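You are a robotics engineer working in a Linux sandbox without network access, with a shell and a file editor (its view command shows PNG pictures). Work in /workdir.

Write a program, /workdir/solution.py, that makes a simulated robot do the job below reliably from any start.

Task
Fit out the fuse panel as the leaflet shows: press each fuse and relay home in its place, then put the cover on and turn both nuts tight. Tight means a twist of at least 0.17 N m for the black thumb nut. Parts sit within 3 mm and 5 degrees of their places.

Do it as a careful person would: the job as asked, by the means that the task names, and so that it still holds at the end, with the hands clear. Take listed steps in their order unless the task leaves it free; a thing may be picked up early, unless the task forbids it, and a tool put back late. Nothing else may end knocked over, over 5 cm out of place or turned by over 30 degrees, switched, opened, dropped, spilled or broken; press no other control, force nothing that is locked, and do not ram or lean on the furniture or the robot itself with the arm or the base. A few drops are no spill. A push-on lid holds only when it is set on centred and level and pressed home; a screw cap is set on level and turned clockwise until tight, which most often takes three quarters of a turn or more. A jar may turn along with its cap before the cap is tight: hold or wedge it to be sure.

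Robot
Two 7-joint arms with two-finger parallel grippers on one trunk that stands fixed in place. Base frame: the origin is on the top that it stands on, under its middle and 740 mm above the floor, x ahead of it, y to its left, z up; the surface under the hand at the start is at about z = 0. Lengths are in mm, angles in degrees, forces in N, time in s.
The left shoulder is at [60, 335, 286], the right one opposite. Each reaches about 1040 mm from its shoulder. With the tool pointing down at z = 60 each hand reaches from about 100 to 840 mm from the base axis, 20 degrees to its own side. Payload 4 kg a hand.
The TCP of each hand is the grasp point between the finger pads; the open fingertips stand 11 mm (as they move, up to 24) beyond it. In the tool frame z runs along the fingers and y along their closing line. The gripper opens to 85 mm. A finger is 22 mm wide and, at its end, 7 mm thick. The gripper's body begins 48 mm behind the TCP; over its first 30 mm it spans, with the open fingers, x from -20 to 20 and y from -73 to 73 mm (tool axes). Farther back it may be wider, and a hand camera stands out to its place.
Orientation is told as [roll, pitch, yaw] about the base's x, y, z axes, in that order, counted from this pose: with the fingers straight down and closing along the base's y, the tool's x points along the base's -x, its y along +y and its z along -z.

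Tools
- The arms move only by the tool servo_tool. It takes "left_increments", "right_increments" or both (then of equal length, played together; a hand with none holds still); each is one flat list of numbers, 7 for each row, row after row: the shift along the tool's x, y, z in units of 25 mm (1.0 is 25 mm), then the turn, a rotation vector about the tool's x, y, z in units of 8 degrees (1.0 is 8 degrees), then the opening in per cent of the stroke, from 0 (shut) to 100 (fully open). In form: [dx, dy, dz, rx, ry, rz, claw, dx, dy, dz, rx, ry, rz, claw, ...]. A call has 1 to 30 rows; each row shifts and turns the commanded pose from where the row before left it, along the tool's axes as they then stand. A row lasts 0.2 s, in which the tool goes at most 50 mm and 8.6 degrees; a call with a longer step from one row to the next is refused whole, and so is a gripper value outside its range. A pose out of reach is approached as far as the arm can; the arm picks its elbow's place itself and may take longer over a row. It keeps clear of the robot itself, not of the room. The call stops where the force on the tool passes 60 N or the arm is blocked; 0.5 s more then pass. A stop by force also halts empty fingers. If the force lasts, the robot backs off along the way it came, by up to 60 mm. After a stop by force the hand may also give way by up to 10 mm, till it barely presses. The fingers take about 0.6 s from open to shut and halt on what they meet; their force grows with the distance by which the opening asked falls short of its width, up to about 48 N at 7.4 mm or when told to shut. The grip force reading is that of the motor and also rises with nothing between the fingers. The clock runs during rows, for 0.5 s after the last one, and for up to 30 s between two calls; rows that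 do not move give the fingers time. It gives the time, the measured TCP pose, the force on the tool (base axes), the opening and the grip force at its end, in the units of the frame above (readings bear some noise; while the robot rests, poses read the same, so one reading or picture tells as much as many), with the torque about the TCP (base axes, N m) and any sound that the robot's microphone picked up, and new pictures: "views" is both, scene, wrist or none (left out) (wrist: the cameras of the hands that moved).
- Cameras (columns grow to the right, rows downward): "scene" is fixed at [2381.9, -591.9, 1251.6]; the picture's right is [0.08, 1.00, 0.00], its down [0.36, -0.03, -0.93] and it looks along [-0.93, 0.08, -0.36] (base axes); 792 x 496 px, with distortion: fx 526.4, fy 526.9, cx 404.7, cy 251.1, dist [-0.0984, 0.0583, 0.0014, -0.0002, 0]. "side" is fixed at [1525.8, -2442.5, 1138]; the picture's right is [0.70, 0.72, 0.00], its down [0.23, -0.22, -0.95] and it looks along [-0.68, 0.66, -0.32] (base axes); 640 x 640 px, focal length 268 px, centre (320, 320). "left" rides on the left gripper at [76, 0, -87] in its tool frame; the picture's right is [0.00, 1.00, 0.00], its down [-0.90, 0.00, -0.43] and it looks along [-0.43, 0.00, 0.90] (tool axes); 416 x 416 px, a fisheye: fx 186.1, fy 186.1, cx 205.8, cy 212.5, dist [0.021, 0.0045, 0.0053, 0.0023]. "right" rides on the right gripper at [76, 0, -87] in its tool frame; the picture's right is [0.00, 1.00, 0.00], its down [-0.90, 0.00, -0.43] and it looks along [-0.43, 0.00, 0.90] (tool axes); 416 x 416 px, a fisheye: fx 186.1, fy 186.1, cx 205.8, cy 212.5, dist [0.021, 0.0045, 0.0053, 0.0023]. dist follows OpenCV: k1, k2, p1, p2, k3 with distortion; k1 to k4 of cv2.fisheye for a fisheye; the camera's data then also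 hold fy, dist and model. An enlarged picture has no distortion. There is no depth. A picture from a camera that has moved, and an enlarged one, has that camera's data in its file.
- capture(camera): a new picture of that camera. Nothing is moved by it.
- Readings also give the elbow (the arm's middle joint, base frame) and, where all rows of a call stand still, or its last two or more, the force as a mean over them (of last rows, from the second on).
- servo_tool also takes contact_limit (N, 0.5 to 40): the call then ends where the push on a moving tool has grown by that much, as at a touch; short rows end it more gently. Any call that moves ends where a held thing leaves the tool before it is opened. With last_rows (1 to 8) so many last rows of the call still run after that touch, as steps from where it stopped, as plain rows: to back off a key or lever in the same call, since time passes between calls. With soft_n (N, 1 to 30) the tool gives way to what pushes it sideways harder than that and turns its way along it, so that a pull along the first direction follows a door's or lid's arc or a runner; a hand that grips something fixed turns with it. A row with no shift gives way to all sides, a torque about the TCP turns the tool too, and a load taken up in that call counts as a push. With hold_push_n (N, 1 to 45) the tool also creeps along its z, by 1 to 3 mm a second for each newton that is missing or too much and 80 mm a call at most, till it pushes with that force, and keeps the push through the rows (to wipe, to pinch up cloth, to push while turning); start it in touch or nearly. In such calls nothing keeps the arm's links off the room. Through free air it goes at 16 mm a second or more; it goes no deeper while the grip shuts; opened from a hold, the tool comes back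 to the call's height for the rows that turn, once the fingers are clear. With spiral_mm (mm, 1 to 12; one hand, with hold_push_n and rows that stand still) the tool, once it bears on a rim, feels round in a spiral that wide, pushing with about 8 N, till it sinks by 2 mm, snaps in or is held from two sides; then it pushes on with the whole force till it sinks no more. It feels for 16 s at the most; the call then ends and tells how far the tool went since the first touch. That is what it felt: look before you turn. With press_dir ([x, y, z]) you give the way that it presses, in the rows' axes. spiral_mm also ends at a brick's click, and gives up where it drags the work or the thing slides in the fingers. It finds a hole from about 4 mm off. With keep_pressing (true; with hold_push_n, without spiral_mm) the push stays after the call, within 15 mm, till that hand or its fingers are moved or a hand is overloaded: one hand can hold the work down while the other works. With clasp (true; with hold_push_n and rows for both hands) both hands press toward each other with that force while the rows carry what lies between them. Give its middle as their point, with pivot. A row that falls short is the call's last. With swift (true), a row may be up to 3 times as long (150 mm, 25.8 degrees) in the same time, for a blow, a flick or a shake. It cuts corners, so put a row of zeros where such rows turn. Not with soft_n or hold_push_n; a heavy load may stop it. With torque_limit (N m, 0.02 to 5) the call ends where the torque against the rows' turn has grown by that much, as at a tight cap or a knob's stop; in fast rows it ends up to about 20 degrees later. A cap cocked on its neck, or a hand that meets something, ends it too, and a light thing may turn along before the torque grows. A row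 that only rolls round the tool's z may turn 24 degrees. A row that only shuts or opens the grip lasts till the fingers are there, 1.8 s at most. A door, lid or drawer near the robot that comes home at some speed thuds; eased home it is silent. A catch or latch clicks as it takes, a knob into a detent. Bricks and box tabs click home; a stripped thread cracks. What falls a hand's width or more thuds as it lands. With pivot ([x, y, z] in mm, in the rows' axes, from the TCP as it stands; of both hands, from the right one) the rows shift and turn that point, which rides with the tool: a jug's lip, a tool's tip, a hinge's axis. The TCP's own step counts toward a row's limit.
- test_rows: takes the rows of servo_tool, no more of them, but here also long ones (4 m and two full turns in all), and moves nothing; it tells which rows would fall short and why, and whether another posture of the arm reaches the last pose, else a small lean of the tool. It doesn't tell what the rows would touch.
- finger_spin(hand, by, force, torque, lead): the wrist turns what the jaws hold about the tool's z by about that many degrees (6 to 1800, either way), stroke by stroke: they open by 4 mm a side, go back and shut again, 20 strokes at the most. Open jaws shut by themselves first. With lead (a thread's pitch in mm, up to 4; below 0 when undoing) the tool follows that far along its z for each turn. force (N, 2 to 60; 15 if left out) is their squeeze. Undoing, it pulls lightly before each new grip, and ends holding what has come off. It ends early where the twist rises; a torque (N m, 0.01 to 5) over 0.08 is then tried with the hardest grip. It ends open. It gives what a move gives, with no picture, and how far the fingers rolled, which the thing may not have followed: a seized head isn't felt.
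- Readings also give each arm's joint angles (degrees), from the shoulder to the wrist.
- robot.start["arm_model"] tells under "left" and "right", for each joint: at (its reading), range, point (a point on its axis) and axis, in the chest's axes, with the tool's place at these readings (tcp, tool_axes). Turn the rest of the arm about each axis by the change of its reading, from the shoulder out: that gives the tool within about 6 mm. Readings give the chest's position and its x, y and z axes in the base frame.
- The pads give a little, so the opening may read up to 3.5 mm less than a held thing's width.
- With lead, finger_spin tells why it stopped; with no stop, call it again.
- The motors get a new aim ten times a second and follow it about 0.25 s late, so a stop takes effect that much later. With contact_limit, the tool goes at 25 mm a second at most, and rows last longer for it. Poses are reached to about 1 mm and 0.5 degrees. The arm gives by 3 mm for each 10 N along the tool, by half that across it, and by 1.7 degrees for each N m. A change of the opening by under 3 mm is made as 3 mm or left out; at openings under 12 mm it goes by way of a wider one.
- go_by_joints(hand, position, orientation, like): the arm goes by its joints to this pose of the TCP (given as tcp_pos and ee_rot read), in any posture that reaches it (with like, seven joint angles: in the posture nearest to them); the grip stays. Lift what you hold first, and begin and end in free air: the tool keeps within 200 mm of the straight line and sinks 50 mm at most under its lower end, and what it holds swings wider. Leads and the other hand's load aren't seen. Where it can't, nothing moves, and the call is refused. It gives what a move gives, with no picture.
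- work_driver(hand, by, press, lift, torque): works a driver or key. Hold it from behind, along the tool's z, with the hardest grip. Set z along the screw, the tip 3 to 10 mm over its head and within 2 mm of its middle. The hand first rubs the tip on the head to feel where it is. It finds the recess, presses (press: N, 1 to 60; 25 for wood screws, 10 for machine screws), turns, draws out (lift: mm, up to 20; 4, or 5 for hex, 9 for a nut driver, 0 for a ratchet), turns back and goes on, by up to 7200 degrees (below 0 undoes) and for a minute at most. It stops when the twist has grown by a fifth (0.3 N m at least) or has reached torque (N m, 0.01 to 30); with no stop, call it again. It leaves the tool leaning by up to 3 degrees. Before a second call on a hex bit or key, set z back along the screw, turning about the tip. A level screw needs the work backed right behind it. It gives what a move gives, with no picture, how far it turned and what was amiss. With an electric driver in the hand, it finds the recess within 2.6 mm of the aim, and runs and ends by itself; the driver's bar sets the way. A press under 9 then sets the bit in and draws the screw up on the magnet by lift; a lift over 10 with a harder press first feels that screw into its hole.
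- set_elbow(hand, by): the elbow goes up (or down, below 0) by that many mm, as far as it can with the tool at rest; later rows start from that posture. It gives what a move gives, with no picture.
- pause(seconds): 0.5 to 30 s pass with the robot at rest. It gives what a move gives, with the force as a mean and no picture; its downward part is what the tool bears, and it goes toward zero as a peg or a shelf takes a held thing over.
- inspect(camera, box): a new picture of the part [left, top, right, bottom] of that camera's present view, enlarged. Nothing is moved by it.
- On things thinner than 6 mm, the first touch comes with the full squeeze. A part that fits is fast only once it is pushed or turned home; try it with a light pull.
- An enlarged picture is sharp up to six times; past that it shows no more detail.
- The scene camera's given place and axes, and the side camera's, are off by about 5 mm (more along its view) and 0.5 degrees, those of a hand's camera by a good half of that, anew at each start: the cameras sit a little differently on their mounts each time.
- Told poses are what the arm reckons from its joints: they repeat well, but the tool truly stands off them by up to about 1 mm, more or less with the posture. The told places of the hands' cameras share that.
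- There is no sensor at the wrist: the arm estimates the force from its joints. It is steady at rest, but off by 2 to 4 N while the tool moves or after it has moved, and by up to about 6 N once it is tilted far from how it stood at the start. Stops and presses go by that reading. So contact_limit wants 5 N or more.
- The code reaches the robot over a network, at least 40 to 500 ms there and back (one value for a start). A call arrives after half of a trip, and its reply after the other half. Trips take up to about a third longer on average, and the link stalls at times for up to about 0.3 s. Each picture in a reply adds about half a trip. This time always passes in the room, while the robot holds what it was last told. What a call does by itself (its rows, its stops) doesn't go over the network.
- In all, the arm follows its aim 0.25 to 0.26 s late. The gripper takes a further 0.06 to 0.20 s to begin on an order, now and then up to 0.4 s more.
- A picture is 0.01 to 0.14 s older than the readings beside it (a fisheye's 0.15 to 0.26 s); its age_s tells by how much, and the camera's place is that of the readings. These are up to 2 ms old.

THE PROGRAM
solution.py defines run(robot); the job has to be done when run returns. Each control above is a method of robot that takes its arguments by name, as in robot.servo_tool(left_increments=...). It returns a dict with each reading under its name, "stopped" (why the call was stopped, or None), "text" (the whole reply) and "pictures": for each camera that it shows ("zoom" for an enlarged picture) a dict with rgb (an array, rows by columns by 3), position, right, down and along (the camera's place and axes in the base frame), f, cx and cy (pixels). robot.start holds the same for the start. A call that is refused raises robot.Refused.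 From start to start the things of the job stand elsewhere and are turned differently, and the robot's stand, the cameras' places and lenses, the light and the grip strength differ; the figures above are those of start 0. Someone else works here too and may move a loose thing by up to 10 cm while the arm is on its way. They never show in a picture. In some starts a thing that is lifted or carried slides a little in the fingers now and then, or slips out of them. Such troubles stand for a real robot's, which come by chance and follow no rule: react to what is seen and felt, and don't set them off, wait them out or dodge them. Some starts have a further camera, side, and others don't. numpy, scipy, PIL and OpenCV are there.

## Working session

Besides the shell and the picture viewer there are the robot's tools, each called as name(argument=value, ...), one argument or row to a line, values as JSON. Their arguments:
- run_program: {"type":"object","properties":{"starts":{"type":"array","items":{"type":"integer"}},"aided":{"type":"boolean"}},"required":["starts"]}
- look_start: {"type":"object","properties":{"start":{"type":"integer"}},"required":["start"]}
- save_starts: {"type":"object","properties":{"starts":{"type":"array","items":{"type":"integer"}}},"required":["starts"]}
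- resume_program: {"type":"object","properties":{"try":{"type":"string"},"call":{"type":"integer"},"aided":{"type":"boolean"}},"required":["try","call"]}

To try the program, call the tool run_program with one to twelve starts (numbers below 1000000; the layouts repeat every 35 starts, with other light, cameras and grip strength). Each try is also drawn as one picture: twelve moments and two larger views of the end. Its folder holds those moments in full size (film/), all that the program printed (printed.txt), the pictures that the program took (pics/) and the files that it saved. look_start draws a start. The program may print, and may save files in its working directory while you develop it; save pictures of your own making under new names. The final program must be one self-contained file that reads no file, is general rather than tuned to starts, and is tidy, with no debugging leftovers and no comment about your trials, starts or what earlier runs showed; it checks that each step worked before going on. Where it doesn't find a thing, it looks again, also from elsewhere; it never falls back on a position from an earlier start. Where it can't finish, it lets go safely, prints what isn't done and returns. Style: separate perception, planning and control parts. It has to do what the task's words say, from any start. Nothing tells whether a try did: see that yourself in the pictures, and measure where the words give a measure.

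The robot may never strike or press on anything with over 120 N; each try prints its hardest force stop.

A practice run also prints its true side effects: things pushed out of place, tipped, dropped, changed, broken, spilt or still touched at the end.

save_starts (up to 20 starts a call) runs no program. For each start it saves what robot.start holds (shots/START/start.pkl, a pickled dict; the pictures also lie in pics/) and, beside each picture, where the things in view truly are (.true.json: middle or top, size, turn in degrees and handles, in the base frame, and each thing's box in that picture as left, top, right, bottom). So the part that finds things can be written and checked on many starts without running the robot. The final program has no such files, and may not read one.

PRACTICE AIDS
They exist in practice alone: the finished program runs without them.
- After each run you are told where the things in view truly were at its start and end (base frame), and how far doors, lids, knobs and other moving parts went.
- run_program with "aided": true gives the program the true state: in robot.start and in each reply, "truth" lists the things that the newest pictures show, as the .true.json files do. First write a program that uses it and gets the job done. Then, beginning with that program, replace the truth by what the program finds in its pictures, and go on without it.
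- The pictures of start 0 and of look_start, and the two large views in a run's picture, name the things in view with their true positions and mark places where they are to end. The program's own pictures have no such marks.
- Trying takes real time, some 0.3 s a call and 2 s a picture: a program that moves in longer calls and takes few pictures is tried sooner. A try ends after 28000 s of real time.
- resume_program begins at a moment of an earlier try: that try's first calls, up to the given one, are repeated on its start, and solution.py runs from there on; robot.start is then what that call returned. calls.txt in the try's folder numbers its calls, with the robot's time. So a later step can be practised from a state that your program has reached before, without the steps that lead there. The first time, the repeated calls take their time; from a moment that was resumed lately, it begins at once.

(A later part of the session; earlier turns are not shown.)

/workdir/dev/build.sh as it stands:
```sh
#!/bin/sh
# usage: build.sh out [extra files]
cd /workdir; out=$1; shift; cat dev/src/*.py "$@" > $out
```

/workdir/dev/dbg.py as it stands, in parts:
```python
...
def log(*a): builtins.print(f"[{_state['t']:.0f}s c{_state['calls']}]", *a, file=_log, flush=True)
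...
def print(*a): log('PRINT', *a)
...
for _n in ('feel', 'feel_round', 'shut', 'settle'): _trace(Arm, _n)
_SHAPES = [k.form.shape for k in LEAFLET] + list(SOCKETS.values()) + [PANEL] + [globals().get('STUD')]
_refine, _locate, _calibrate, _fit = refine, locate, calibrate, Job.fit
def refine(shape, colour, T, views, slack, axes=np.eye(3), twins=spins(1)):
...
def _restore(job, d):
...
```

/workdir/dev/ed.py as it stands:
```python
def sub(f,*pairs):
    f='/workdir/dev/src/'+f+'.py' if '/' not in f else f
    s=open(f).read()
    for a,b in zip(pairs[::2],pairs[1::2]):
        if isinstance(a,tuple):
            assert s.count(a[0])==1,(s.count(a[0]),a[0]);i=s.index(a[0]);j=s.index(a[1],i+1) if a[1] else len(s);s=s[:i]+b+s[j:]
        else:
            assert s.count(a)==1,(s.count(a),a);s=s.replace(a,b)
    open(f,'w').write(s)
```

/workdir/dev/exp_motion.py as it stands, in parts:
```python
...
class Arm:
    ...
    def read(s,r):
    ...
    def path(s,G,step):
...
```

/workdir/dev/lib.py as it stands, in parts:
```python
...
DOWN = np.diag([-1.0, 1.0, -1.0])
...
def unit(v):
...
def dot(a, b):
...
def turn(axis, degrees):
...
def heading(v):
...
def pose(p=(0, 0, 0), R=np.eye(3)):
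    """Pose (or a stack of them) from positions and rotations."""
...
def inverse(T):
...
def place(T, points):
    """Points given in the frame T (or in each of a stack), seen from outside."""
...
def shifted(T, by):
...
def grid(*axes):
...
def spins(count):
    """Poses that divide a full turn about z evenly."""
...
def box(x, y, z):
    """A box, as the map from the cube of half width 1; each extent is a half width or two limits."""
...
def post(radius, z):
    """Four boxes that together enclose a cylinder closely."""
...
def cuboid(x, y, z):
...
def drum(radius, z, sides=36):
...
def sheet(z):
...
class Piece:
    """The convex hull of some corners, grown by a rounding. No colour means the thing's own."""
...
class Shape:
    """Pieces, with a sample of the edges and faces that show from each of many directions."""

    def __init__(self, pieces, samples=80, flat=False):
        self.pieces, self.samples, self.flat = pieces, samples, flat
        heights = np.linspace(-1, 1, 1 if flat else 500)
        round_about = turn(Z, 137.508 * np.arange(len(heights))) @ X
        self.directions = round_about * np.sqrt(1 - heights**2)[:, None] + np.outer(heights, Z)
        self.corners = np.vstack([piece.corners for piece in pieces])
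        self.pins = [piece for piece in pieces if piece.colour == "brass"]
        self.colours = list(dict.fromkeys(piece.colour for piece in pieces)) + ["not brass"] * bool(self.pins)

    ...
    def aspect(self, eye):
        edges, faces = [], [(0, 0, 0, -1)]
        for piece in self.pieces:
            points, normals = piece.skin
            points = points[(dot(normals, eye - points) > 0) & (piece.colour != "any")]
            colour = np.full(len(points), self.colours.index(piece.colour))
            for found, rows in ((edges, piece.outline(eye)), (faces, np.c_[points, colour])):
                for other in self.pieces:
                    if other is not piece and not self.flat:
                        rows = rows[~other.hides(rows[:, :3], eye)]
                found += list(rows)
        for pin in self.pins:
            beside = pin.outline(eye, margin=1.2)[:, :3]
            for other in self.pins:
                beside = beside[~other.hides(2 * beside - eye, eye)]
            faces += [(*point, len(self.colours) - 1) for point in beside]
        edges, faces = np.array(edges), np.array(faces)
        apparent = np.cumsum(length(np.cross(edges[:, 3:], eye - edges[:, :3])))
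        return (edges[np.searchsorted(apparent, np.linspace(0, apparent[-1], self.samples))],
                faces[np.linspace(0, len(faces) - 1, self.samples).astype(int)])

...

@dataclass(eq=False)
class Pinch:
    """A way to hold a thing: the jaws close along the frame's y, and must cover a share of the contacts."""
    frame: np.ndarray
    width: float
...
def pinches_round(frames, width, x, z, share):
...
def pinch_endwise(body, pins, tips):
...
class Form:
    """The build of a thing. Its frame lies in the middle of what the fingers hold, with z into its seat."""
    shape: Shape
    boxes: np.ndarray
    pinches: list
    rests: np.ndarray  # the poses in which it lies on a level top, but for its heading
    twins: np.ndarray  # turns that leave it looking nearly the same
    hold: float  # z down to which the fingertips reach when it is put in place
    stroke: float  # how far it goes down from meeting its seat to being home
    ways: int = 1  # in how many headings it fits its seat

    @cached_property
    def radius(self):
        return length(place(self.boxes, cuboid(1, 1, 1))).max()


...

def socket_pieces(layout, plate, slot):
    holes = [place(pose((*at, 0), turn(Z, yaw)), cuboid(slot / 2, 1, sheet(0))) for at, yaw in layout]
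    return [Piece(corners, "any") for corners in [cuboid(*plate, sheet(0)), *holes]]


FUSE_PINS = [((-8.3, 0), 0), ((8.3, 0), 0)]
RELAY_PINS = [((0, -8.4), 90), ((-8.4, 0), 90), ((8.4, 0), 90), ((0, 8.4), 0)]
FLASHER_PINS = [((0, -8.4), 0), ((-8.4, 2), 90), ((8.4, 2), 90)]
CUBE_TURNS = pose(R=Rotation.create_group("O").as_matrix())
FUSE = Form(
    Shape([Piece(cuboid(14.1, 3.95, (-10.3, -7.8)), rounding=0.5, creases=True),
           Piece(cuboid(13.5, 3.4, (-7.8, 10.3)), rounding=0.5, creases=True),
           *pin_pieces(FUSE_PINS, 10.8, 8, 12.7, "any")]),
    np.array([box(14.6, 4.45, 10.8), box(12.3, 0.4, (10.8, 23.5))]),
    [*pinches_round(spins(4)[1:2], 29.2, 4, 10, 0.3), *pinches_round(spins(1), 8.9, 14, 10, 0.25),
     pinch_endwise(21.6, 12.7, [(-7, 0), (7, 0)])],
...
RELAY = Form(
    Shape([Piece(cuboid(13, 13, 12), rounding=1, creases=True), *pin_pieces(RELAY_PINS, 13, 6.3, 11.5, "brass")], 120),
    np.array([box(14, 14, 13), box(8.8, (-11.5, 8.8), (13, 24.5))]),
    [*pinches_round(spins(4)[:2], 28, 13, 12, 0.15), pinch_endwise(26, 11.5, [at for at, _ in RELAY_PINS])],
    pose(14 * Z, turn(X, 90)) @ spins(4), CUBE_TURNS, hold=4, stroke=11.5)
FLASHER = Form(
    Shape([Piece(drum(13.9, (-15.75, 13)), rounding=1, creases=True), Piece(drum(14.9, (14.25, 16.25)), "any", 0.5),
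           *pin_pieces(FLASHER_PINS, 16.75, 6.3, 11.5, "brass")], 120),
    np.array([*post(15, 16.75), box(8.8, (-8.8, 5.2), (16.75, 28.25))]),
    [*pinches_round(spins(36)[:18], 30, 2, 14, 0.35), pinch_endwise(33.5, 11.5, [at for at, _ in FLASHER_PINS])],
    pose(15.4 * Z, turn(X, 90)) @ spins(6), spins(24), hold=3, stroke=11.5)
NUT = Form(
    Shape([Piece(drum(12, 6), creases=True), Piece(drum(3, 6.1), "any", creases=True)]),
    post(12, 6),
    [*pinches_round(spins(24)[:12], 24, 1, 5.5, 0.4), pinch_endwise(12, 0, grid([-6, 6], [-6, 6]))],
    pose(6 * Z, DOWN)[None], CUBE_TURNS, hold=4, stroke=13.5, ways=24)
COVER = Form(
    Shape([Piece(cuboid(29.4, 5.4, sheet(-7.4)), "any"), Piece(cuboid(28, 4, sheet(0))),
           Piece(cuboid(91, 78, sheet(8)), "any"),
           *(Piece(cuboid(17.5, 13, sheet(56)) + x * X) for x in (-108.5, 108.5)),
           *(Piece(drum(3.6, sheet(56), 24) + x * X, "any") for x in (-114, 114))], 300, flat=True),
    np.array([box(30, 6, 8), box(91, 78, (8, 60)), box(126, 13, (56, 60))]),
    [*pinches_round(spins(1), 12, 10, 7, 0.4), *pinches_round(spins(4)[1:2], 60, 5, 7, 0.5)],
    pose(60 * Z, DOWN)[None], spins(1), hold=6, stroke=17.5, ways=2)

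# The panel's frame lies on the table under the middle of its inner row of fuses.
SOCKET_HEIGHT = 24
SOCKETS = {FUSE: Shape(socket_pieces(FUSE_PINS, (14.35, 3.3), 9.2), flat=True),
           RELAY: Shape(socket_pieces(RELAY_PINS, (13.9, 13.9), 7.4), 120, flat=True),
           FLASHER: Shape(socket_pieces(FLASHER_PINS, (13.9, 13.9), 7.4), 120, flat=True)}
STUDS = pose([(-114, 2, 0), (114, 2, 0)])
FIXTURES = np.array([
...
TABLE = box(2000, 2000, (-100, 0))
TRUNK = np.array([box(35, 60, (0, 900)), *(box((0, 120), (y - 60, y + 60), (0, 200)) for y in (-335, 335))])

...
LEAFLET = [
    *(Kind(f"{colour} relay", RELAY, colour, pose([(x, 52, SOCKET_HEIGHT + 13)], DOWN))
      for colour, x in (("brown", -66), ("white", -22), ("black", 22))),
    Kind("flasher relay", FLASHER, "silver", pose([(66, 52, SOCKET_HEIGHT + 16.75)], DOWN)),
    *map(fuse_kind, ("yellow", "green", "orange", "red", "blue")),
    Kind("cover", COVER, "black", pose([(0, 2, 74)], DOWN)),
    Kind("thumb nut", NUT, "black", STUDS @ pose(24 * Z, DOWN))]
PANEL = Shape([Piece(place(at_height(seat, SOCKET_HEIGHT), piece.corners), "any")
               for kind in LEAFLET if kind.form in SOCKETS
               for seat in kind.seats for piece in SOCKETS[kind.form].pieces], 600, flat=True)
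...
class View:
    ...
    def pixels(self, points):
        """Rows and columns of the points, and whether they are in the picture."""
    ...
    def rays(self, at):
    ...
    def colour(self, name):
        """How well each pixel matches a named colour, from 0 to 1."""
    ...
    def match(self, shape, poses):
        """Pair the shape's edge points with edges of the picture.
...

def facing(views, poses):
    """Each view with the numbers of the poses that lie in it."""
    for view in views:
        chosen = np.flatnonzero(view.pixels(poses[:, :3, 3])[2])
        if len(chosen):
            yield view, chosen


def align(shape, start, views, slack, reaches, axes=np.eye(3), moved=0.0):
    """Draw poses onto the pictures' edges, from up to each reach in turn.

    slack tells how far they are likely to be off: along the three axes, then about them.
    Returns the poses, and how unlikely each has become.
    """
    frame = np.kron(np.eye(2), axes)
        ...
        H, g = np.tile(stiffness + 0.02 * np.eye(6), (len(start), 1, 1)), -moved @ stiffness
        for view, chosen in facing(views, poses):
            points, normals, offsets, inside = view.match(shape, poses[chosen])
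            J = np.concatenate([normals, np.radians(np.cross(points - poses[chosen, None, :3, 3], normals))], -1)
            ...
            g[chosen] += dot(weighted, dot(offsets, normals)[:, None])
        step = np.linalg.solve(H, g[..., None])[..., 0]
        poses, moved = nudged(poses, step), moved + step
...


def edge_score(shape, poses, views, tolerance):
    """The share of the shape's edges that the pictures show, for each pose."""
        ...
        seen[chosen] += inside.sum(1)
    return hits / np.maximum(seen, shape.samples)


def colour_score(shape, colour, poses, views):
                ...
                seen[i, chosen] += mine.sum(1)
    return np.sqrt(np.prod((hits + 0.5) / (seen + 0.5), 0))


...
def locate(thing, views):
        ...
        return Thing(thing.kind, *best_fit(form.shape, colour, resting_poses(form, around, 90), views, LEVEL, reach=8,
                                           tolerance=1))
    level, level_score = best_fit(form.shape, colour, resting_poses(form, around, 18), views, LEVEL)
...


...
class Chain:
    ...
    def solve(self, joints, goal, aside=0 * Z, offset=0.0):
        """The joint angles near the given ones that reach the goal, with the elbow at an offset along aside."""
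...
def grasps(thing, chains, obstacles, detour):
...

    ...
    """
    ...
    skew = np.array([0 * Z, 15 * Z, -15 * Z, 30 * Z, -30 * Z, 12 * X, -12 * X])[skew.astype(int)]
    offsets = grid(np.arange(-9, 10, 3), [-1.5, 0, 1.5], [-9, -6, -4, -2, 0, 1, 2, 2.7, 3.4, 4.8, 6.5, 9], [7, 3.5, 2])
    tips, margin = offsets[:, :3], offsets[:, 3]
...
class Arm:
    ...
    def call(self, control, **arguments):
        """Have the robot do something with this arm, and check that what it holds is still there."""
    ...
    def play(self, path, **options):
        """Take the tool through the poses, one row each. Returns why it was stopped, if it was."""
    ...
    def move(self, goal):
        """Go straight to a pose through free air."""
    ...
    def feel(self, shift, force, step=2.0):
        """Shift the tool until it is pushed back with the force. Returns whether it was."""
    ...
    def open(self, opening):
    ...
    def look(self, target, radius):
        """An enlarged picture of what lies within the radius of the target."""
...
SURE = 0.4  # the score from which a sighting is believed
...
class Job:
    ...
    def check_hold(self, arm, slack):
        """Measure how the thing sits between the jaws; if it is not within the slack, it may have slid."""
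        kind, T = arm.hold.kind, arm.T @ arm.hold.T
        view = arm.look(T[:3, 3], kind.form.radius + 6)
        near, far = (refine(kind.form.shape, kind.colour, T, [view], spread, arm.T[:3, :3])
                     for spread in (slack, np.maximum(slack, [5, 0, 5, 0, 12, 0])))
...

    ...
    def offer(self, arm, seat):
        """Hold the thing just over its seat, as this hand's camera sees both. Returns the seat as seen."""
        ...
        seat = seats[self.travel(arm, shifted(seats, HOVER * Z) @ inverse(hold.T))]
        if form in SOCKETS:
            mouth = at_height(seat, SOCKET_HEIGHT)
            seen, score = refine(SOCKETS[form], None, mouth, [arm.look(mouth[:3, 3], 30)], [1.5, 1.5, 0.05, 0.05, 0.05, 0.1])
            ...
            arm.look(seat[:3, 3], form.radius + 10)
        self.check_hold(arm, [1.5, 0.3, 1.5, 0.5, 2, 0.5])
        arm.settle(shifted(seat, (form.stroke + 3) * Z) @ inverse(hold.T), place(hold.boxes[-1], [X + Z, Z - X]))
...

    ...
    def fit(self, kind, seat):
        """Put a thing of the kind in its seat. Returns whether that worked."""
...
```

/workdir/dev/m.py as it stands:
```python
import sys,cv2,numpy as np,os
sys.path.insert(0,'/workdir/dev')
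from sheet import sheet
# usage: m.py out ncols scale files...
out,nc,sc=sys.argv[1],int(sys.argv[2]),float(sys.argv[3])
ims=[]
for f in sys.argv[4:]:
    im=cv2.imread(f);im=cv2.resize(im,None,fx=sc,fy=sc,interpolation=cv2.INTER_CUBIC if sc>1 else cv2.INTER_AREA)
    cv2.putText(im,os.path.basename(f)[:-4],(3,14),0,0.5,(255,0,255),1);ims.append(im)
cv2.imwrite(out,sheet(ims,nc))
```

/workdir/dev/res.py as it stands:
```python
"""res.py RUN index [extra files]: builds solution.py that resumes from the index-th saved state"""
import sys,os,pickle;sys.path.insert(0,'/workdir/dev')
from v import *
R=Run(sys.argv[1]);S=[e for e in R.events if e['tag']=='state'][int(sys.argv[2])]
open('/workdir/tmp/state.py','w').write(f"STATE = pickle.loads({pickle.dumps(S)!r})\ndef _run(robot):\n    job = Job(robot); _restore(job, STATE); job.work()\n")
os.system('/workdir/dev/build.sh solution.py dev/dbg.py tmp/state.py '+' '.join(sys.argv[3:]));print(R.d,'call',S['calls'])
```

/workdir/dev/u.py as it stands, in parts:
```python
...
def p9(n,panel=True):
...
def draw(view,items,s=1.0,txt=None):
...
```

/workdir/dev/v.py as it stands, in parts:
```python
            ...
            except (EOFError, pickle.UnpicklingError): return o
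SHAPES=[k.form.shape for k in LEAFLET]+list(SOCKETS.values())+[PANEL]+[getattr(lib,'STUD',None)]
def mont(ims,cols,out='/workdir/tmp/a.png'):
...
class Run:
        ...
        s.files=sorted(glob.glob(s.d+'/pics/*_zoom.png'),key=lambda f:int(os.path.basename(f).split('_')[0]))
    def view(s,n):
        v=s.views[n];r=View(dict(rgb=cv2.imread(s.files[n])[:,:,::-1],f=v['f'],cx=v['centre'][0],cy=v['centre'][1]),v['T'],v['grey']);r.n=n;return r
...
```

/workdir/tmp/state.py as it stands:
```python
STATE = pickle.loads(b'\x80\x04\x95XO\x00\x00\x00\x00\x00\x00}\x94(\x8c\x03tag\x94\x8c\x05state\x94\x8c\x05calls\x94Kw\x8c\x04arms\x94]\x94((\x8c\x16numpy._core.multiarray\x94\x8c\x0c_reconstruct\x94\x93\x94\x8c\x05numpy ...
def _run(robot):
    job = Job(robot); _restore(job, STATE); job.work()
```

View /workdir/tmp/a.png

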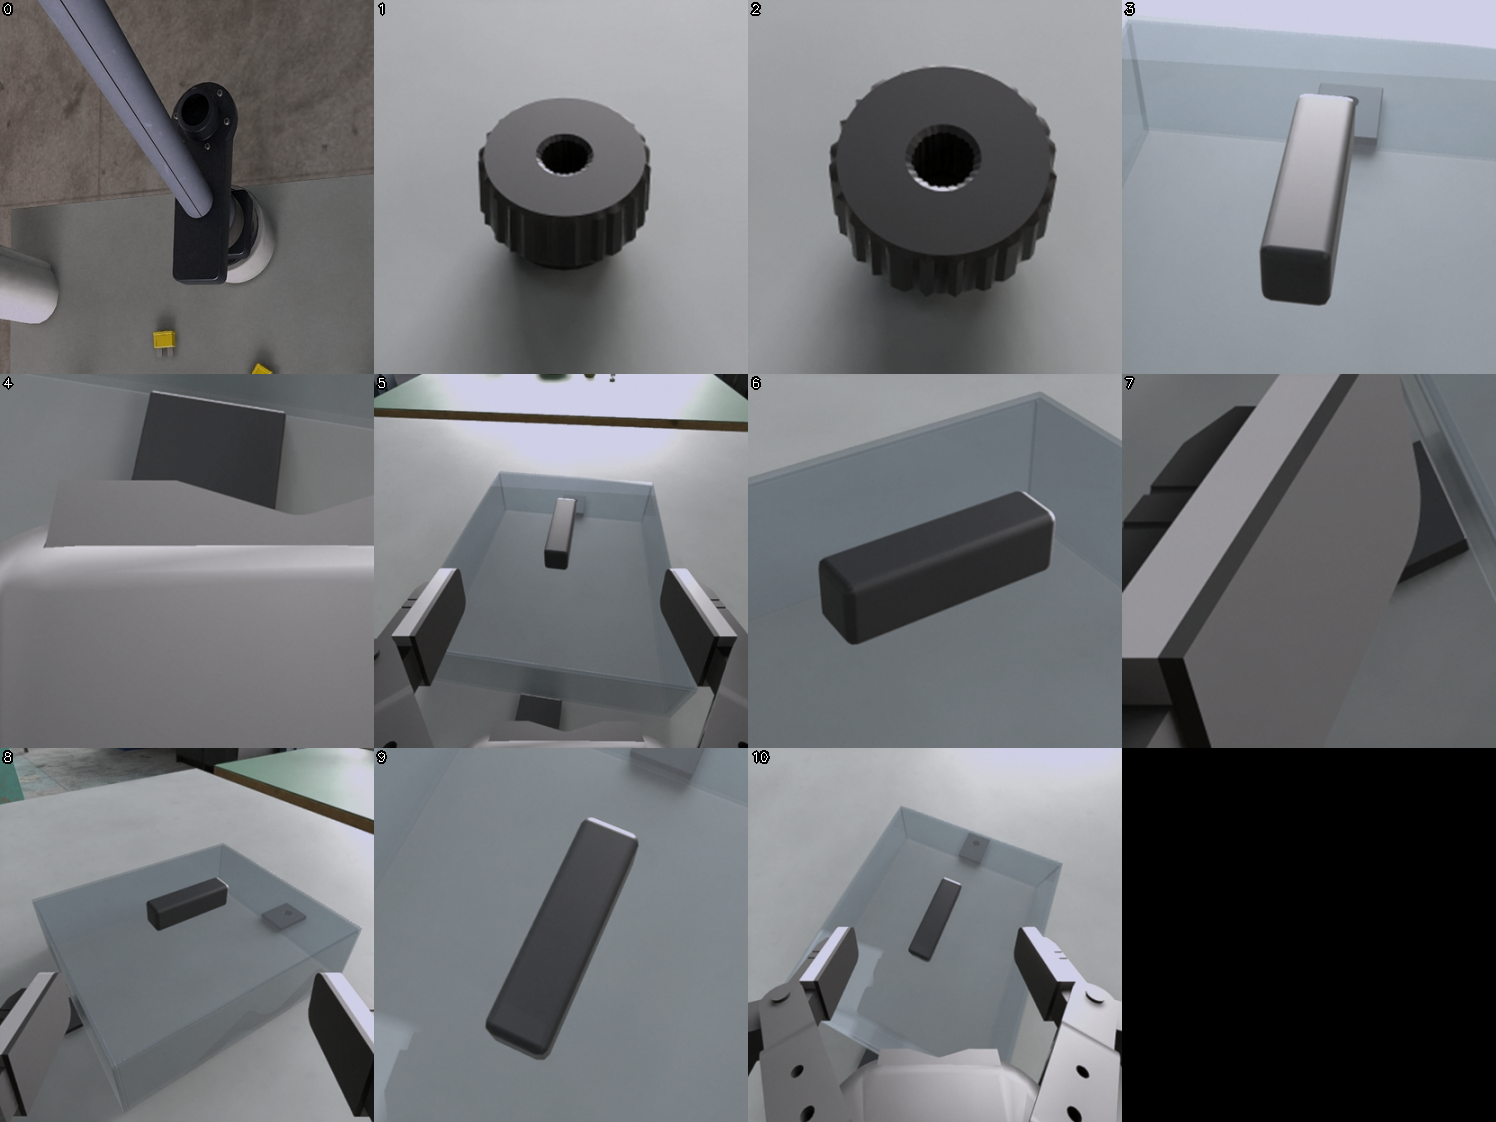

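```bash
cd /workdir && python3 - <<'EOF'
import sys;sys.path.insert(0,'dev')
from ed import sub
sub('/workdir/dev/v.py',"    def view(s,n):","        if s.files and os.path.basename(s.files[0]).startswith('000'): s.files=s.files[1:]\n    def view(s,n):")
EOF
cat > dev/pf.py <<'EOF'
from v import *
from scipy.optimize import minimize
np.set_printoptions(precision=2,suppress=True,linewidth=160)
class Exact(Shape):
    def seen_from(s,eye,poses): return [t[None] for t in s.aspect(place(inverse(poses[0]),eye))]
def pfit(make,p0,views,tols=(2.5,1.2,.6,.4),steps=None):
    p=np.array(p0,float)
    def sc(p,tol):
        S,T=make(p);return edge_score(S,T[None],views,tol)[0]
    for tol in tols:
        best=sc(p,tol)
        for rep in range(2):
            for i in range(len(p)):
                for sg in (1,-1):
                    for _ in range(8):
                        q=p.copy();q[i]+=sg*tol/(2+2*rep)*(1 if steps is None else steps[i]);s=sc(q,tol)
                        if s>best: best,p=s,q
                        else: break
        print(tol,round(best,2),p,flush=True)
    return p
EOF
cat > tmp/t10.py <<'EOF'
import sys;sys.path.insert(0,'/workdir/dev')
from pf import *
import u
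A=Run('019_start0');B=Run('018_start0')
if sys.argv[1]=='nut':
    V=[A.view(0),A.view(1)]+[B.view(n) for n in range(706,710)]
    def make(p):
        x,y,top,r,bot,rt,rh,rc=p
        return Exact([Piece(np.vstack([drum(r,(bot+.8,top-.8)),drum(rt,(bot,top))]),creases=True),Piece(drum(rt,sheet(top+.05))),Piece(drum(rh,sheet(top+.15))),Piece(drum(rc,(0,bot)))],150),pose((x,y,0))
    p=pfit(make,[858,-187.5,15,12,5,11.4,3.7,8],V,(1.2,.6,.3))
else:
    V=[A.view(n) for n in (2,4,5,7,8,9,10)]+[B.view(n) for n in (63,65)]+[u.V(u.p9(n,False)) for n in ('cc0','ccc0','ccc1')]
    lib.facing=lambda views,poses:((v,np.array([0])) for v in views)
    def make(p):
        x,y,a,hx,hy,top,bx,by,bz,ex,ey,ez,sx,sr=p
        return Exact([Piece(cuboid(hx-2,hy-2,(bz+2,top-2)),rounding=2),Piece(cuboid(bx,by,sheet(bz))),*(Piece(cuboid(sorted((s*bx,s*ex)),ey,sheet(ez))) for s in (1,-1)),*(Piece(drum(sr,sheet(ez),24)+s*sx*X) for s in (1,-1))],900,flat=True),pose((x,y,0),turn(Z,a))
    p=pfit(make,[871.7,-7.3,-2,35,8,68,91,78,52,126,13,4,114,3.6],V,steps=[1,1,.4]+[1]*11)
S,T=make(p);mont([draw(v,[(S,T)],.8) for v in V],6 if len(V)<7 else 4,f'/workdir/tmp/{sys.argv[1]}.png')
EOF
export OMP_NUM_THREADS=1; python3 tmp/t10.py nut & python3 tmp/t10.py cover; wait; python3 - <<'EOF'
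import sys;sys.path.insert(0,'/workdir/dev')
from v import *
np.set_printoptions(precision=0,suppress=True)
B=Run('018_start0');V=[B.view(n) for n in range(59,63)]
def tri(*uv):
    A=0;b=0
    for i,(v,q) in enumerate(zip(V,uv)):
        r=unit(v.rays((np.array(q)-[312*i,0])/.75));M=np.eye(3)-np.outer(r,r);A=A+M;b=b+M@v.T[:3,3]
    return np.linalg.solve(A,b)
print('bracket front corners',tri((135,219),(437,235),(764,220),(1081,235)),tri((176,220),(479,236),(805,218),(1124,233)),'mast foot front',tri((155,174),(458,182),(783,175),(1103,181)))
for v,q in ((V[0],(142,260)),(V[2],(797-624,260))):
    r=v.rays(np.array(q)/.75);print('foot front',v.T[:3,3]-r*v.T[2,3]/r[2])
N=[]
for i,(v,a,b) in enumerate(zip(V,[(155,165),(460,172),(783,165),(1100,170)],[(180,0),(570,0),(766,0),(988,0)])):
    n=unit(np.cross(*[v.rays((np.array(q)-[312*i,0])/.75) for q in (a,b)]));N.append(np.r_[n,n@v.T[:3,3]])
N=np.array(N)
for z in (120,250,400): print(z,np.linalg.lstsq(N[:,:2],N[:,3]-N[:,2]*z,rcond=None)[0])
EOF
```

```text
1.2 0.74 [ 858.  -187.5   15.    11.4    5.    11.4    3.1    7.4]
0.6 0.61 [ 857.85 -187.5    15.15   11.1     5.15   11.4     2.95    7.25]
2.5 0.38 [871.08  -7.3   -2.25  28.75   8.    68.    91.    77.38  50.12 125.38  13.     4.62 114.     4.22]
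0.3 0.42 [ 857.85 -187.43   15.15   11.1     5.23   11.25    3.1     7.17]
1.2 0.31 [871.38  -7.3   -2.25  29.05   7.4   68.    91.3   77.38  49.83 125.38  12.7    4.62 113.7    3.32]
0.6 0.2 [871.38  -7.3   -2.25  29.05   7.4   68.    91.45  77.67  49.38 125.53  13.     4.47 113.7    3.32]
0.4 0.14 [871.38  -7.3   -2.25  28.95   7.2   68.3   91.55  77.67  49.38 125.53  13.1    4.57 113.7    3.32]
bracket front corners [ 72. -26. 101.] [ 71.  27. 100.] mast foot front [ 11.   0. 105.]
foot front [49.  1.  0.]
foot front [51.  0.  0.]
120 [-1.  0.]
250 [-34.   2.]
400 [-73.   5.]
```

View /workdir/tmp/cover.png

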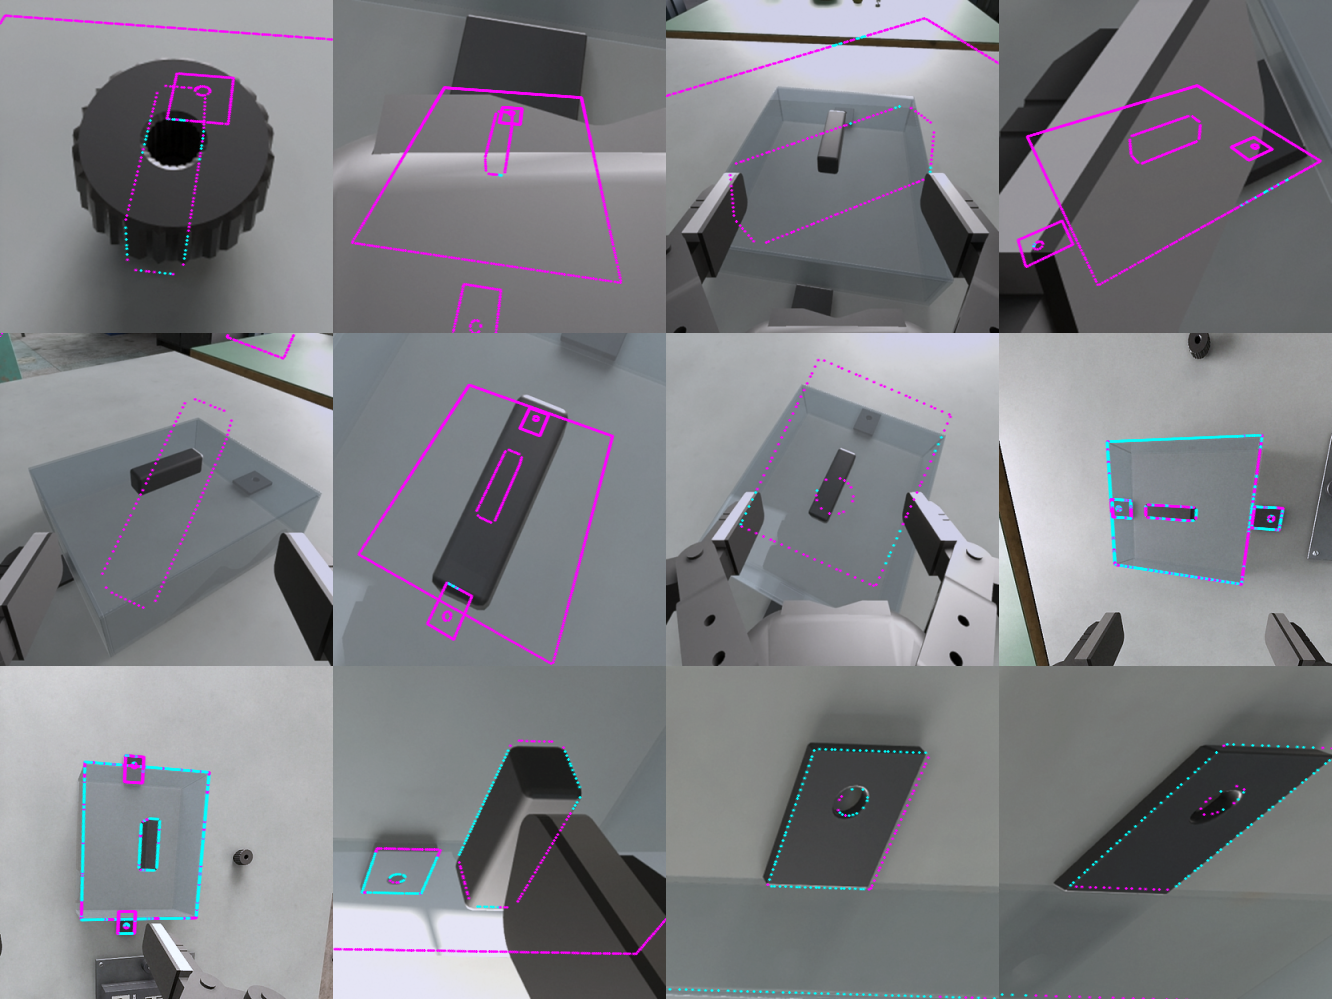

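```bash
cd /workdir && sed -i "s/        if s.files and os.path.basename.*/        s.files=s.files[len(s.files)-len(s.views):]/" dev/v.py; export OMP_NUM_THREADS=1; python3 tmp/t10.py nut | tail -1 & python3 tmp/t10.py cover | tail -2; wait; python3 dev/m.py tmp/a.png 1 0.8 tmp/nut.png
```

```text
0.3 0.6 [ 857.62 -187.57   15.3    10.8     5.22   11.25    3.77    7.48]Traceback (most recent call last):
  File "/workdir/tmp/t10.py", line 17, in <module>
    p=pfit(make,[871.7,-7.3,-2,35,8,68,91,78,52,126,13,4,114,3.6],V,steps=[1,1,.4]+[1]*11)
  File "/workdir/dev/pf.py", line 16, in pfit
    q=p.copy();q[i]+=sg*tol/(2+2*rep)*(1 if steps is None else steps[i]);s=sc(q,tol)
                                                                           ~~^^^^^^^
  File "/workdir/dev/pf.py", line 9, in sc
    S,T=make(p);return edge_score(S,T[None],views,tol)[0]
                       ~~~~~~~~~~^^^^^^^^^^^^^^^^^^^^^
  File "/workdir/dev/lib.py", line 574, in edge_score
    _, _, offsets, inside = view.match(shape, poses[chosen])
                            ~~~~~~~~~~^^^^^^^^^^^^^^^^^^^^^^
  File "/workdir/dev/lib.py", line 528, in match
    rows = shape.seen_from(self.T[:3, 3], poses)[0]
           ~~~~~~~~~~~~~~~^^^^^^^^^^^^^^^^^^^^^^
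  File "/workdir/dev/pf.py", line 5, in seen_from
    def seen_from(s,eye,poses): return [t[None] for t in s.aspect(place(inverse(poses[0]),eye))]
                                                         ~~~~~~~~^^^^^^^^^^^^^^^^^^^^^^^^^^^^^^
  File "/workdir/dev/lib.py", line 263, in aspect
    for found, rows in ((edges, piece.outline(eye)), (faces, np.c_[points, colour])):
                                ~~~~~~~~~~~~~^^^^^
  File "/workdir/dev/lib.py", line 224, in outline
    points, tangents, left, right = self.edges
                                    ^^^^^^^^^^
    val = self.func(instance)
  File "/workdir/dev/lib.py", line 210, in edges
    return np.swapaxes(rows, 0, 1)
           ~~~~~~~~~~~^^^^^^^^^^^^
    return _wrapfunc(a, 'swapaxes', axis1, axis2)
    return _wrapit(obj, method, *args, **kwds)
    result = getattr(arr, method)(*args, **kwds)
numpy.exceptions.AxisError: axis2: axis 1 is out of bounds for array of dimension 1
```

View /workdir/tmp/a.png

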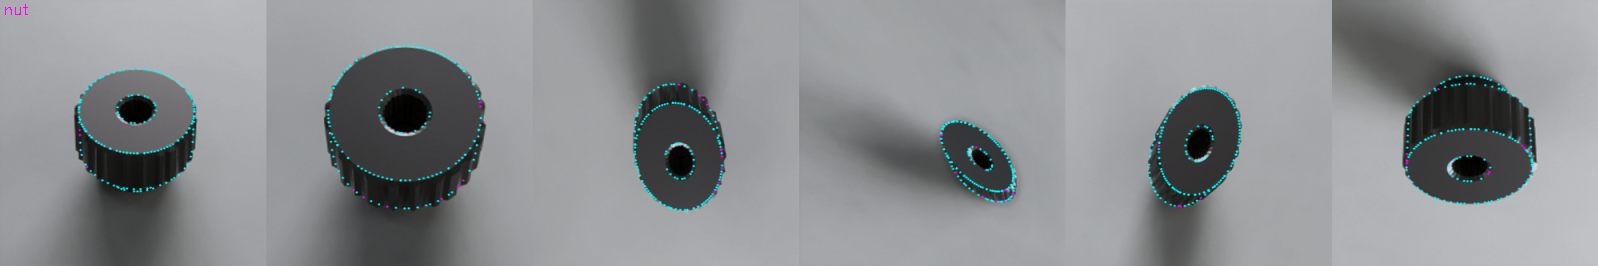

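```bash
cd /workdir && export OMP_NUM_THREADS=1; sed -i 's/drum(sr,sheet(ez),24)/drum(max(sr,3),sheet(ez),20)/; s/-2,35,8,68,91,78,52,/-2.2,30,8,68,91,78,50,/' tmp/t10.py; python3 tmp/t10.py cover | tail -2;python3 dev/m.py tmp/a.png 1 0.9 tmp/cover.png
```

```text
0.6 0.47 [871.4   -7.    -2.26  29.07   7.38  68.18  91.45  77.52  50.3  125.38  13.     4.47 113.85   2.35]
0.4 0.33 [871.2   -7.    -2.3   28.88   7.38  68.18  91.45  77.52  50.3  125.17  13.     4.47 114.45   2.35]
```

View /workdir/tmp/a.png

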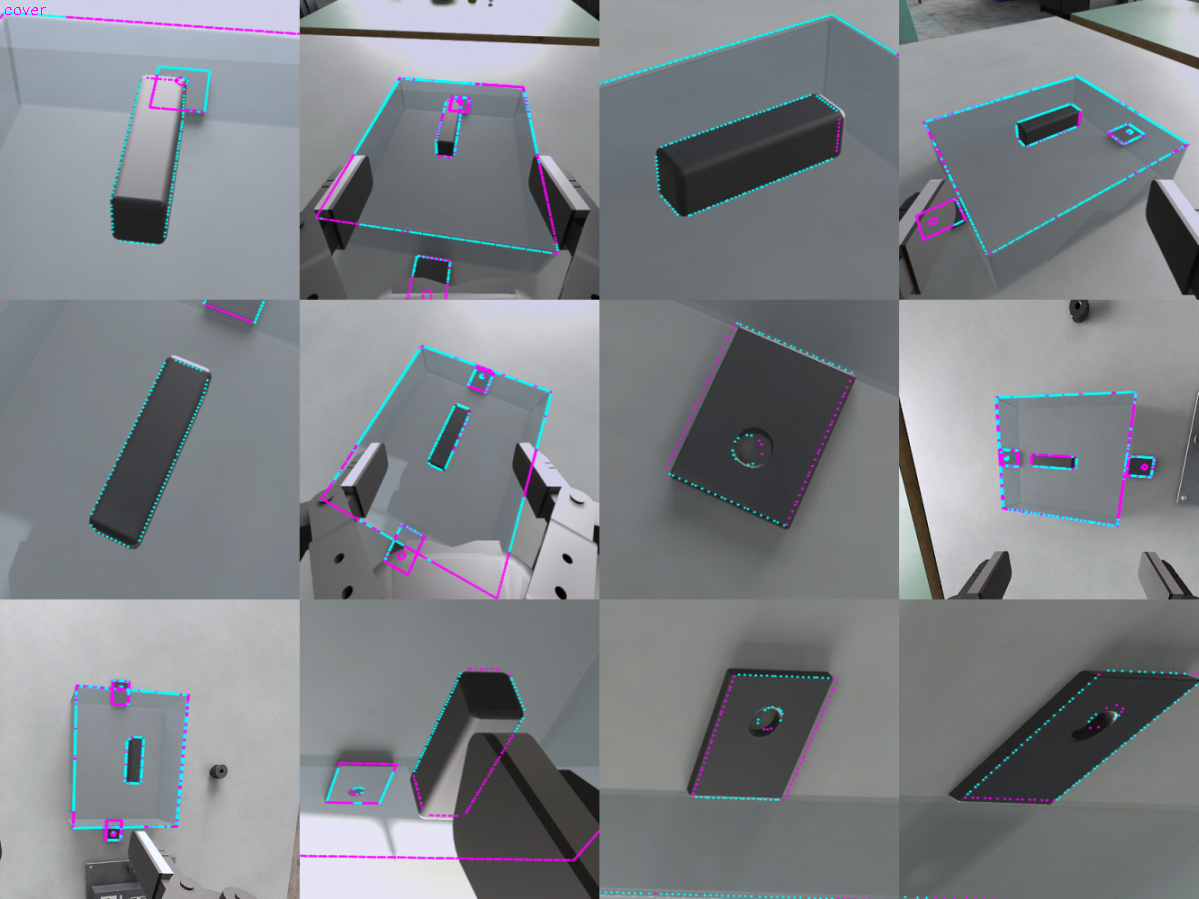

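```bash
cd /workdir
python3 - <<'EOF'
import sys,re;sys.path.insert(0,'dev')
from ed import sub
sub('b_models',('NUT = Form(','STUDS = pose'),'''NUT = Form(
    Shape([Piece(drum(11.3, 5), creases=True), Piece(drum(3.7, sheet(-5.1), 24), "any"), Piece(drum(7.5, (5, 10)))]),
    Shape([Piece(np.vstack([drum(3, (-2.7, 10), 24), drum(2.3, [-3.5], 24)]), "any", creases=True)]),
    np.array([*post(12, 5), box(6, 6, (5, 10))]),
    [*pinches_round(spins(24)[:12], 23.5, 1, 4.5, 0.4), pinch_endwise(10, 5, grid([-5, 5], [-5, 5]))],
    np.array([pose(10 * Z, DOWN), pose(5 * Z)]), CUBE_TURNS, hold=8, stroke=13.5, ways=24)
COVER = Form(
    Shape([Piece(cuboid(27.5, 5.6, 7), "any", rounding=2), Piece(cuboid(91.5, 77.5, sheet(9)), "any"),
           *(Piece(cuboid(17.2, 13, sheet(55)) + x * X, "any") for x in (-108.7, 108.7)),
           *(Piece(drum(3.6, sheet(55), 24) + x * X, "any") for x in (-114, 114))], 300, solid=False),
    None,
    np.array([box(30, 8, 9), box(91.5, 77.5, (9, 59)), box(126, 13, (55, 59))]),
    [*pinches_round(spins(1), 16, 10, 8, 0.4), *pinches_round(spins(4)[1:2], 60, 7, 8, 0.5)],
    pose(59 * Z, DOWN)[None], spins(1), hold=6, stroke=17.5, ways=2)
PLUGS = FUSE, RELAY, FLASHER

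# The panel's frame lies on the table under the middle of its inner row of fuses.
SOCKET_HEIGHT = 24
''',
'''    shape: Shape
    boxes''','''    shape: Shape
    socket: Shape  # what shows of its empty seat
    boxes''',
('def socket_pieces','FUSE_PINS ='),'''def socket_shape(layout, z, plate, slot):
    holes = [place(pose((*at, 0), turn(Z, yaw)), cuboid(slot / 2, 1, sheet(z))) for at, yaw in layout]
    return Shape([Piece(corners, "any") for corners in [cuboid(*plate, sheet(z)), *holes]], 120, 1, solid=False)


''',
'''12.7, "any")]),
''','''12.7, "any")]),
    socket_shape(FUSE_PINS, 10.8, (14.35, 3.3), 9.2),
''',
'''    np.array([box(14, 14, 13)''','''    socket_shape(RELAY_PINS, 13, (13.9, 13.9), 7.4),
    np.array([box(14, 14, 13)''',
'''    np.array([*post(15, 16.75)''','''    socket_shape(FLASHER_PINS, 16.75, (13.9, 13.9), 7.4),
    np.array([*post(15, 16.75)''',
'''samples=80, flat=False):
        self.pieces, self.samples, self.flat = pieces, samples, flat
        heights = np.linspace(-1, 1, 1 if flat else 500)''','''samples=80, directions=500, solid=True):
        self.pieces, self.samples, self.solid = pieces, samples, solid
        heights = np.linspace(-1, 1, directions)''',
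'and not self.flat','and self.solid',
('TRUNK = np','\n\n@dataclass(eq=False)\nclass Kind'),'''TRUNK = np.array([*post(50, (0, 90)), box((-100, 73), 28, (0, 105)), pose(105 * Z, turn(Y, -14)) @ box(22, 22, (0, 900)),
                  *(solid for y in (-330, 330) for solid in shifted(post(50, (0, 190)), (60, y, 0)))])
''',
'pose([(0, 2, 74)]','pose([(0, 2, 73)]','STUDS @ pose(24 * Z, DOWN)','STUDS @ pose(28 * Z, DOWN)',
('PANEL = Shape(','\n\n@dataclass(eq=False)\nclass Thing'),'''PANEL = Shape([Piece(place(seat, piece.corners), "any") for kind in LEAFLET if kind.form in PLUGS
               for seat in kind.seats for piece in kind.form.socket.pieces], 600, 1, solid=False)
''',
'29.2, 4, 10, 0.3)','29.2, 4, 10, 0.18)')
sub('c_see',('def facing(','def align('),'',
('        for view, chosen in facing(views, poses):\n            points','        step = np.linalg'),'''        for view in views:
            points, normals, offsets, inside = view.match(shape, poses)
            J = np.concatenate([normals, np.radians(np.cross(points - poses[:, None, :3, 3], normals))], -1)
            weights = inside * 60 / shape.samples / reach / (1 + dot(offsets, offsets) / reach**2) ** 2
            weighted = np.swapaxes(J * weights[..., None], 1, 2)
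            H += weighted @ J
            g += dot(weighted, dot(offsets, normals)[:, None])
''',
('    for view, chosen in facing(views, poses):\n        _, _, offsets','    return hits /'),'''    for view in views:
        _, _, offsets, inside = view.match(shape, poses)
        hits += np.sum(inside * np.exp(-dot(offsets, offsets) / tolerance**2), 1)
        seen += inside.sum(1)
''',
('    for view, chosen in facing(views, poses):\n        rows','    return np.sqrt(np.prod'),'''    for view in views:
        rows = shape.seen_from(view.T[:3, 3], poses)[1]
        v, u, inside = view.pixels(place(poses, rows[..., :3]))
        for i, name in enumerate(names):
            if name != "any":
                mine = inside & (rows[..., 3] == i)
                hits[i] += np.sum(mine * view.colour(name)[v, u], 1)
                seen[i] += mine.sum(1)
''','tolerance=1))','tolerance=1.6))')
sub('f_job',('        if form in SOCKETS:\n            mouth','        self.check_hold(arm, [1.5'),'''        if form.socket:
            view = arm.look(place(seat, form.socket.corners).mean(0), 30)
            seen, score = refine(form.socket, None, seat, [view], [1.5, 1.5, 0.05, 0.05, 0.05, 0.1])
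            if score > SURE:
                seat = shifted(seat, (seen - seat)[:3, 3])
''','''        view = arm.look(T[:3, 3], kind.form.radius + 6)
        near, far = (refine(kind.form.shape, kind.colour, T, [view], spread''','''        if kind.form is COVER:
            ear = max(place(T, [(-110, 0, 55), (110, 0, 55)]), key=lambda point: point @ arm.T[:3, 0])
            views = [arm.look(ear, 150), arm.look(ear, 35)]
        else:
            views = [arm.look(T[:3, 3], kind.form.radius + 6)]
        near, far = (refine(kind.form.shape, kind.colour, T, views, spread''')
sub('d_plan','[-9, -6, -4, -2, 0, 1, 2, 2.7, 3.4, 4.8, 6.5, 9]','[-9, -6, -4, -2, -1, -0.3, 1, 2, 2.7, 3.4, 4.8, 6.5, 9]')
for f in ('d_plan','f_job'):
    p=f'dev/src/{f}.py';s=open(p).read();open(p,'w').write(s.replace('in SOCKETS','in PLUGS'))
sub('/workdir/dev/dbg.py',"list(SOCKETS.values()) + [PANEL] + [globals().get('STUD')]","[k.form.socket for k in LEAFLET] + [PANEL]")
sub('/workdir/dev/v.py',"list(SOCKETS.values())+[PANEL]+[getattr(lib,'STUD',None)]","[k.form.socket for k in LEAFLET] + [PANEL]")
EOF
cat > tmp/exp.py <<'EOF'
def screw_on(self, arm, seat):
    seat = self.offer(arm, seat); robot = arm.robot
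    arm.feel(-15 * Z, 6)
    def st(tag): log(tag, f'z {(arm.T @ h.T - seat)[2, 3]:.1f} yaw {heading(arm.T[:3, 0]):.0f}', arm.T[:2, 3], 'F', arm.force, 'M', arm.torque, 'w', arm.width)
    def where():
        v = arm.look(seat[:3, 3], 26); refine(NUT.shape, 'black', shifted(seat, 5 * Z), [v], [.3, .3, 5, 1, 1, .1])
    h = arm.hold; st('touch'); base = arm.aim; where()
    arm.play([arm.aim @ pose(R=turn(Z, -a)) for a in (7, 14, 21, 28)]); st('back')
    arm.hold = None
    for i in range(70):
        arm.call(robot.finger_spin, hand=arm.side, by=56, force=15, torque=0.25, lead=1.0); st('spun'); txt = arm.text
        arm.aim = arm.T; arm.opening = 32
        arm.move(shifted(base, -Z * min(i, 7)) @ pose(R=turn(Z, -28)))
        if i % 6 == 0: where()
        if 'tight' in txt or 'twist' in txt: break
    where(); arm.move(shifted(arm.T, 60 * Z)); where()
    raise SystemExit
Job.screw_on = screw_on
def run2(robot):
    job = Job(robot); _restore(job, STATE)
    for kind in LEAFLET[-2:]:
        job.fit(kind, (job.scene.panel @ kind.seats)[-1])
_run = run2
ATTEMPTS = 2
EOF
dev/build.sh dev/lib.py; python3 dev/res.py 018_start0 0 tmp/exp.py; OMP_NUM_THREADS=1 python3 -c "
import sys,time;sys.path.insert(0,'dev')
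from lib import *
for s in (NUT.shape,NUT.socket,COVER.shape,PANEL,FUSE.socket):
    t=time.time();s.aspects;print(round(time.time()-t,1))"
```

```text
/workdir/runs/018_start0 call 119
0.8
0.1
0.6
0.1
0.0
```

resume_program(
  try="018_start0",
  call=119,
  aided=true,
)

```text
start 0: the program ran to its end; ended at 230 s after 21 calls; force stops 0; side effects: fp cover is still touched; picture: runs/020_start0/film.png
truly, at the start (base frame, mm): panel cover middle [872.0, -7.0, 34.0], turned -2.0 degrees; yellow blade fuse middle [171.0, 46.0, 4.0], turned 63.0 degrees; yellow blade fuse middle [131.0, -98.0, 4.0], turned 5.0 degrees; yellow blade fuse middle [379.0, 81.0, 4.0], turned -53.0 degrees; yellow blade fuse middle [552.0, 90.0, 4.0], turned -111.0 degrees; green blade fuse middle [313.0, -218.0, 4.0], turned -127.0 degrees; green blade fuse middle [435.0, 51.0, 4.0], turned -5.0 degrees; green blade fuse middle [218.0, 105.0, 4.0], turned -25.0 degrees; orange blade fuse middle [470.0, 12.0, 8.0], turned -180.0 degrees; orange blade fuse middle [300.0, 128.0, 4.0], turned -53.0 degrees; red blade fuse middle [580.0, -250.0, 4.0], turned 2.0 degrees; blue blade fuse middle [545.0, -171.0, 4.0], turned -37.0 degrees; blue blade fuse middle [463.0, 134.0, 4.0], turned 12.0 degrees; brown relay middle [495.0, -261.0, 14.0], turned -140.0 degrees; white relay middle [231.0, 177.0, 14.0], turned -53.0 degrees; black relay middle [258.0, -229.0, 14.0], turned 95.0 degrees
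truly, at the end (base frame, mm): panel cover middle [788.0, -4.0, 178.0], turned -2.0 degrees; yellow blade fuse middle [171.0, 46.0, 4.0], turned 63.0 degrees; yellow blade fuse middle [131.0, -98.0, 4.0], turned 5.0 degrees; yellow blade fuse middle [379.0, 81.0, 4.0], turned -53.0 degrees; yellow blade fuse middle [552.0, 90.0, 4.0], turned -111.0 degrees; green blade fuse middle [313.0, -218.0, 4.0], turned -127.0 degrees; green blade fuse middle [435.0, 51.0, 4.0], turned -5.0 degrees; green blade fuse middle [218.0, 105.0, 4.0], turned -25.0 degrees; orange blade fuse middle [470.0, 12.0, 8.0], turned -180.0 degrees; orange blade fuse middle [300.0, 128.0, 4.0], turned -53.0 degrees; red blade fuse middle [580.0, -250.0, 4.0], turned 2.0 degrees; blue blade fuse middle [545.0, -171.0, 4.0], turned -37.0 degrees; blue blade fuse middle [463.0, 134.0, 4.0], turned 12.0 degrees; brown relay middle [495.0, -261.0, 14.0], turned -140.0 degrees; white relay middle [231.0, 177.0, 14.0], turned -53.0 degrees; black relay middle [258.0, -229.0, 14.0], turned 95.0 degrees
```

```bash
cd /workdir && cat > dev/l.sh <<'EOF'
#!/bin/sh
# l.sh RUN from_time to_time : compact log
awk -v a=${2:-0} -v b=${3:-99999} '/^\[/{t=substr($1,2)+0} t>=a&&t<=b' /workdir/runs/$1/log.txt | grep -v -E '^    |^ \[|TEXT [a-z]* \["stopped in row.*as was asked' | sed -E 's/, "stopped in row.*//; s/settle (\[[^]]*\]).*/settle \1/; s/ +/ /g; s/\[ /[/g; s/-?0\. /0 /g' | cut -c1-${4:-170}
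EOF
chmod +x dev/l.sh; dev/l.sh 020_start0 0 9999 260 | head -70
```

```text
[195s c2] ==== FIT cover [580.1 -38.2 73. ] real 2 [-9. 14. -1. 86. 0 80 120.] [-53. 34. -110 111. 4. 78. 120.]
[212s c11] locate v 0 0.44 [870 -6.] <cover [871.8 -7.4 58.6] up[0 0 -1.] s=0.76>
[212s c11] PICK <cover [871.8 -7.4 58.6] up[0 0 -1.] s=0.76> [580.1 -38.2 73. ]
[219s c15] refine v 3 [-0.19 0.78 0.01 0.01 0 0.01] 0.39
[221s c16] settle [834.8 -5.3 99.7]
[224s c17] feel [25.2 -0.9 -25.2] 8 -> False L [859.9 -6.2 74.4] F [-0.2 -1. 1.7] w 29.6
[225s c18] shut hold[-2.9 0 19.5]z[-0.71 0 0.71]w16 -> None L [859.8 -6.3 75.2] F [0 -0.9 2.9] w 16.1
[226s c19] SET_DOWN L
[226s c19] PRINT Setback: no free way for the left arm.
[226s c19] RECOVER
[229s c20] SET_DOWN L
[229s c20] PRINT Setback: no free way for the left arm.
[229s c20] ==== FIT thumb nut [694.1 -38.5 28. ] real 35 [-9. 14. -1. 86. 0 80 120.] [30 55. -2. 60 44. 32. -60.]
[229s c20] PRINT Setback: no free way for the left arm.
[229s c20] RECOVER
[230s c21] SET_DOWN L
[230s c21] PRINT Setback: no free way for the left arm.
```

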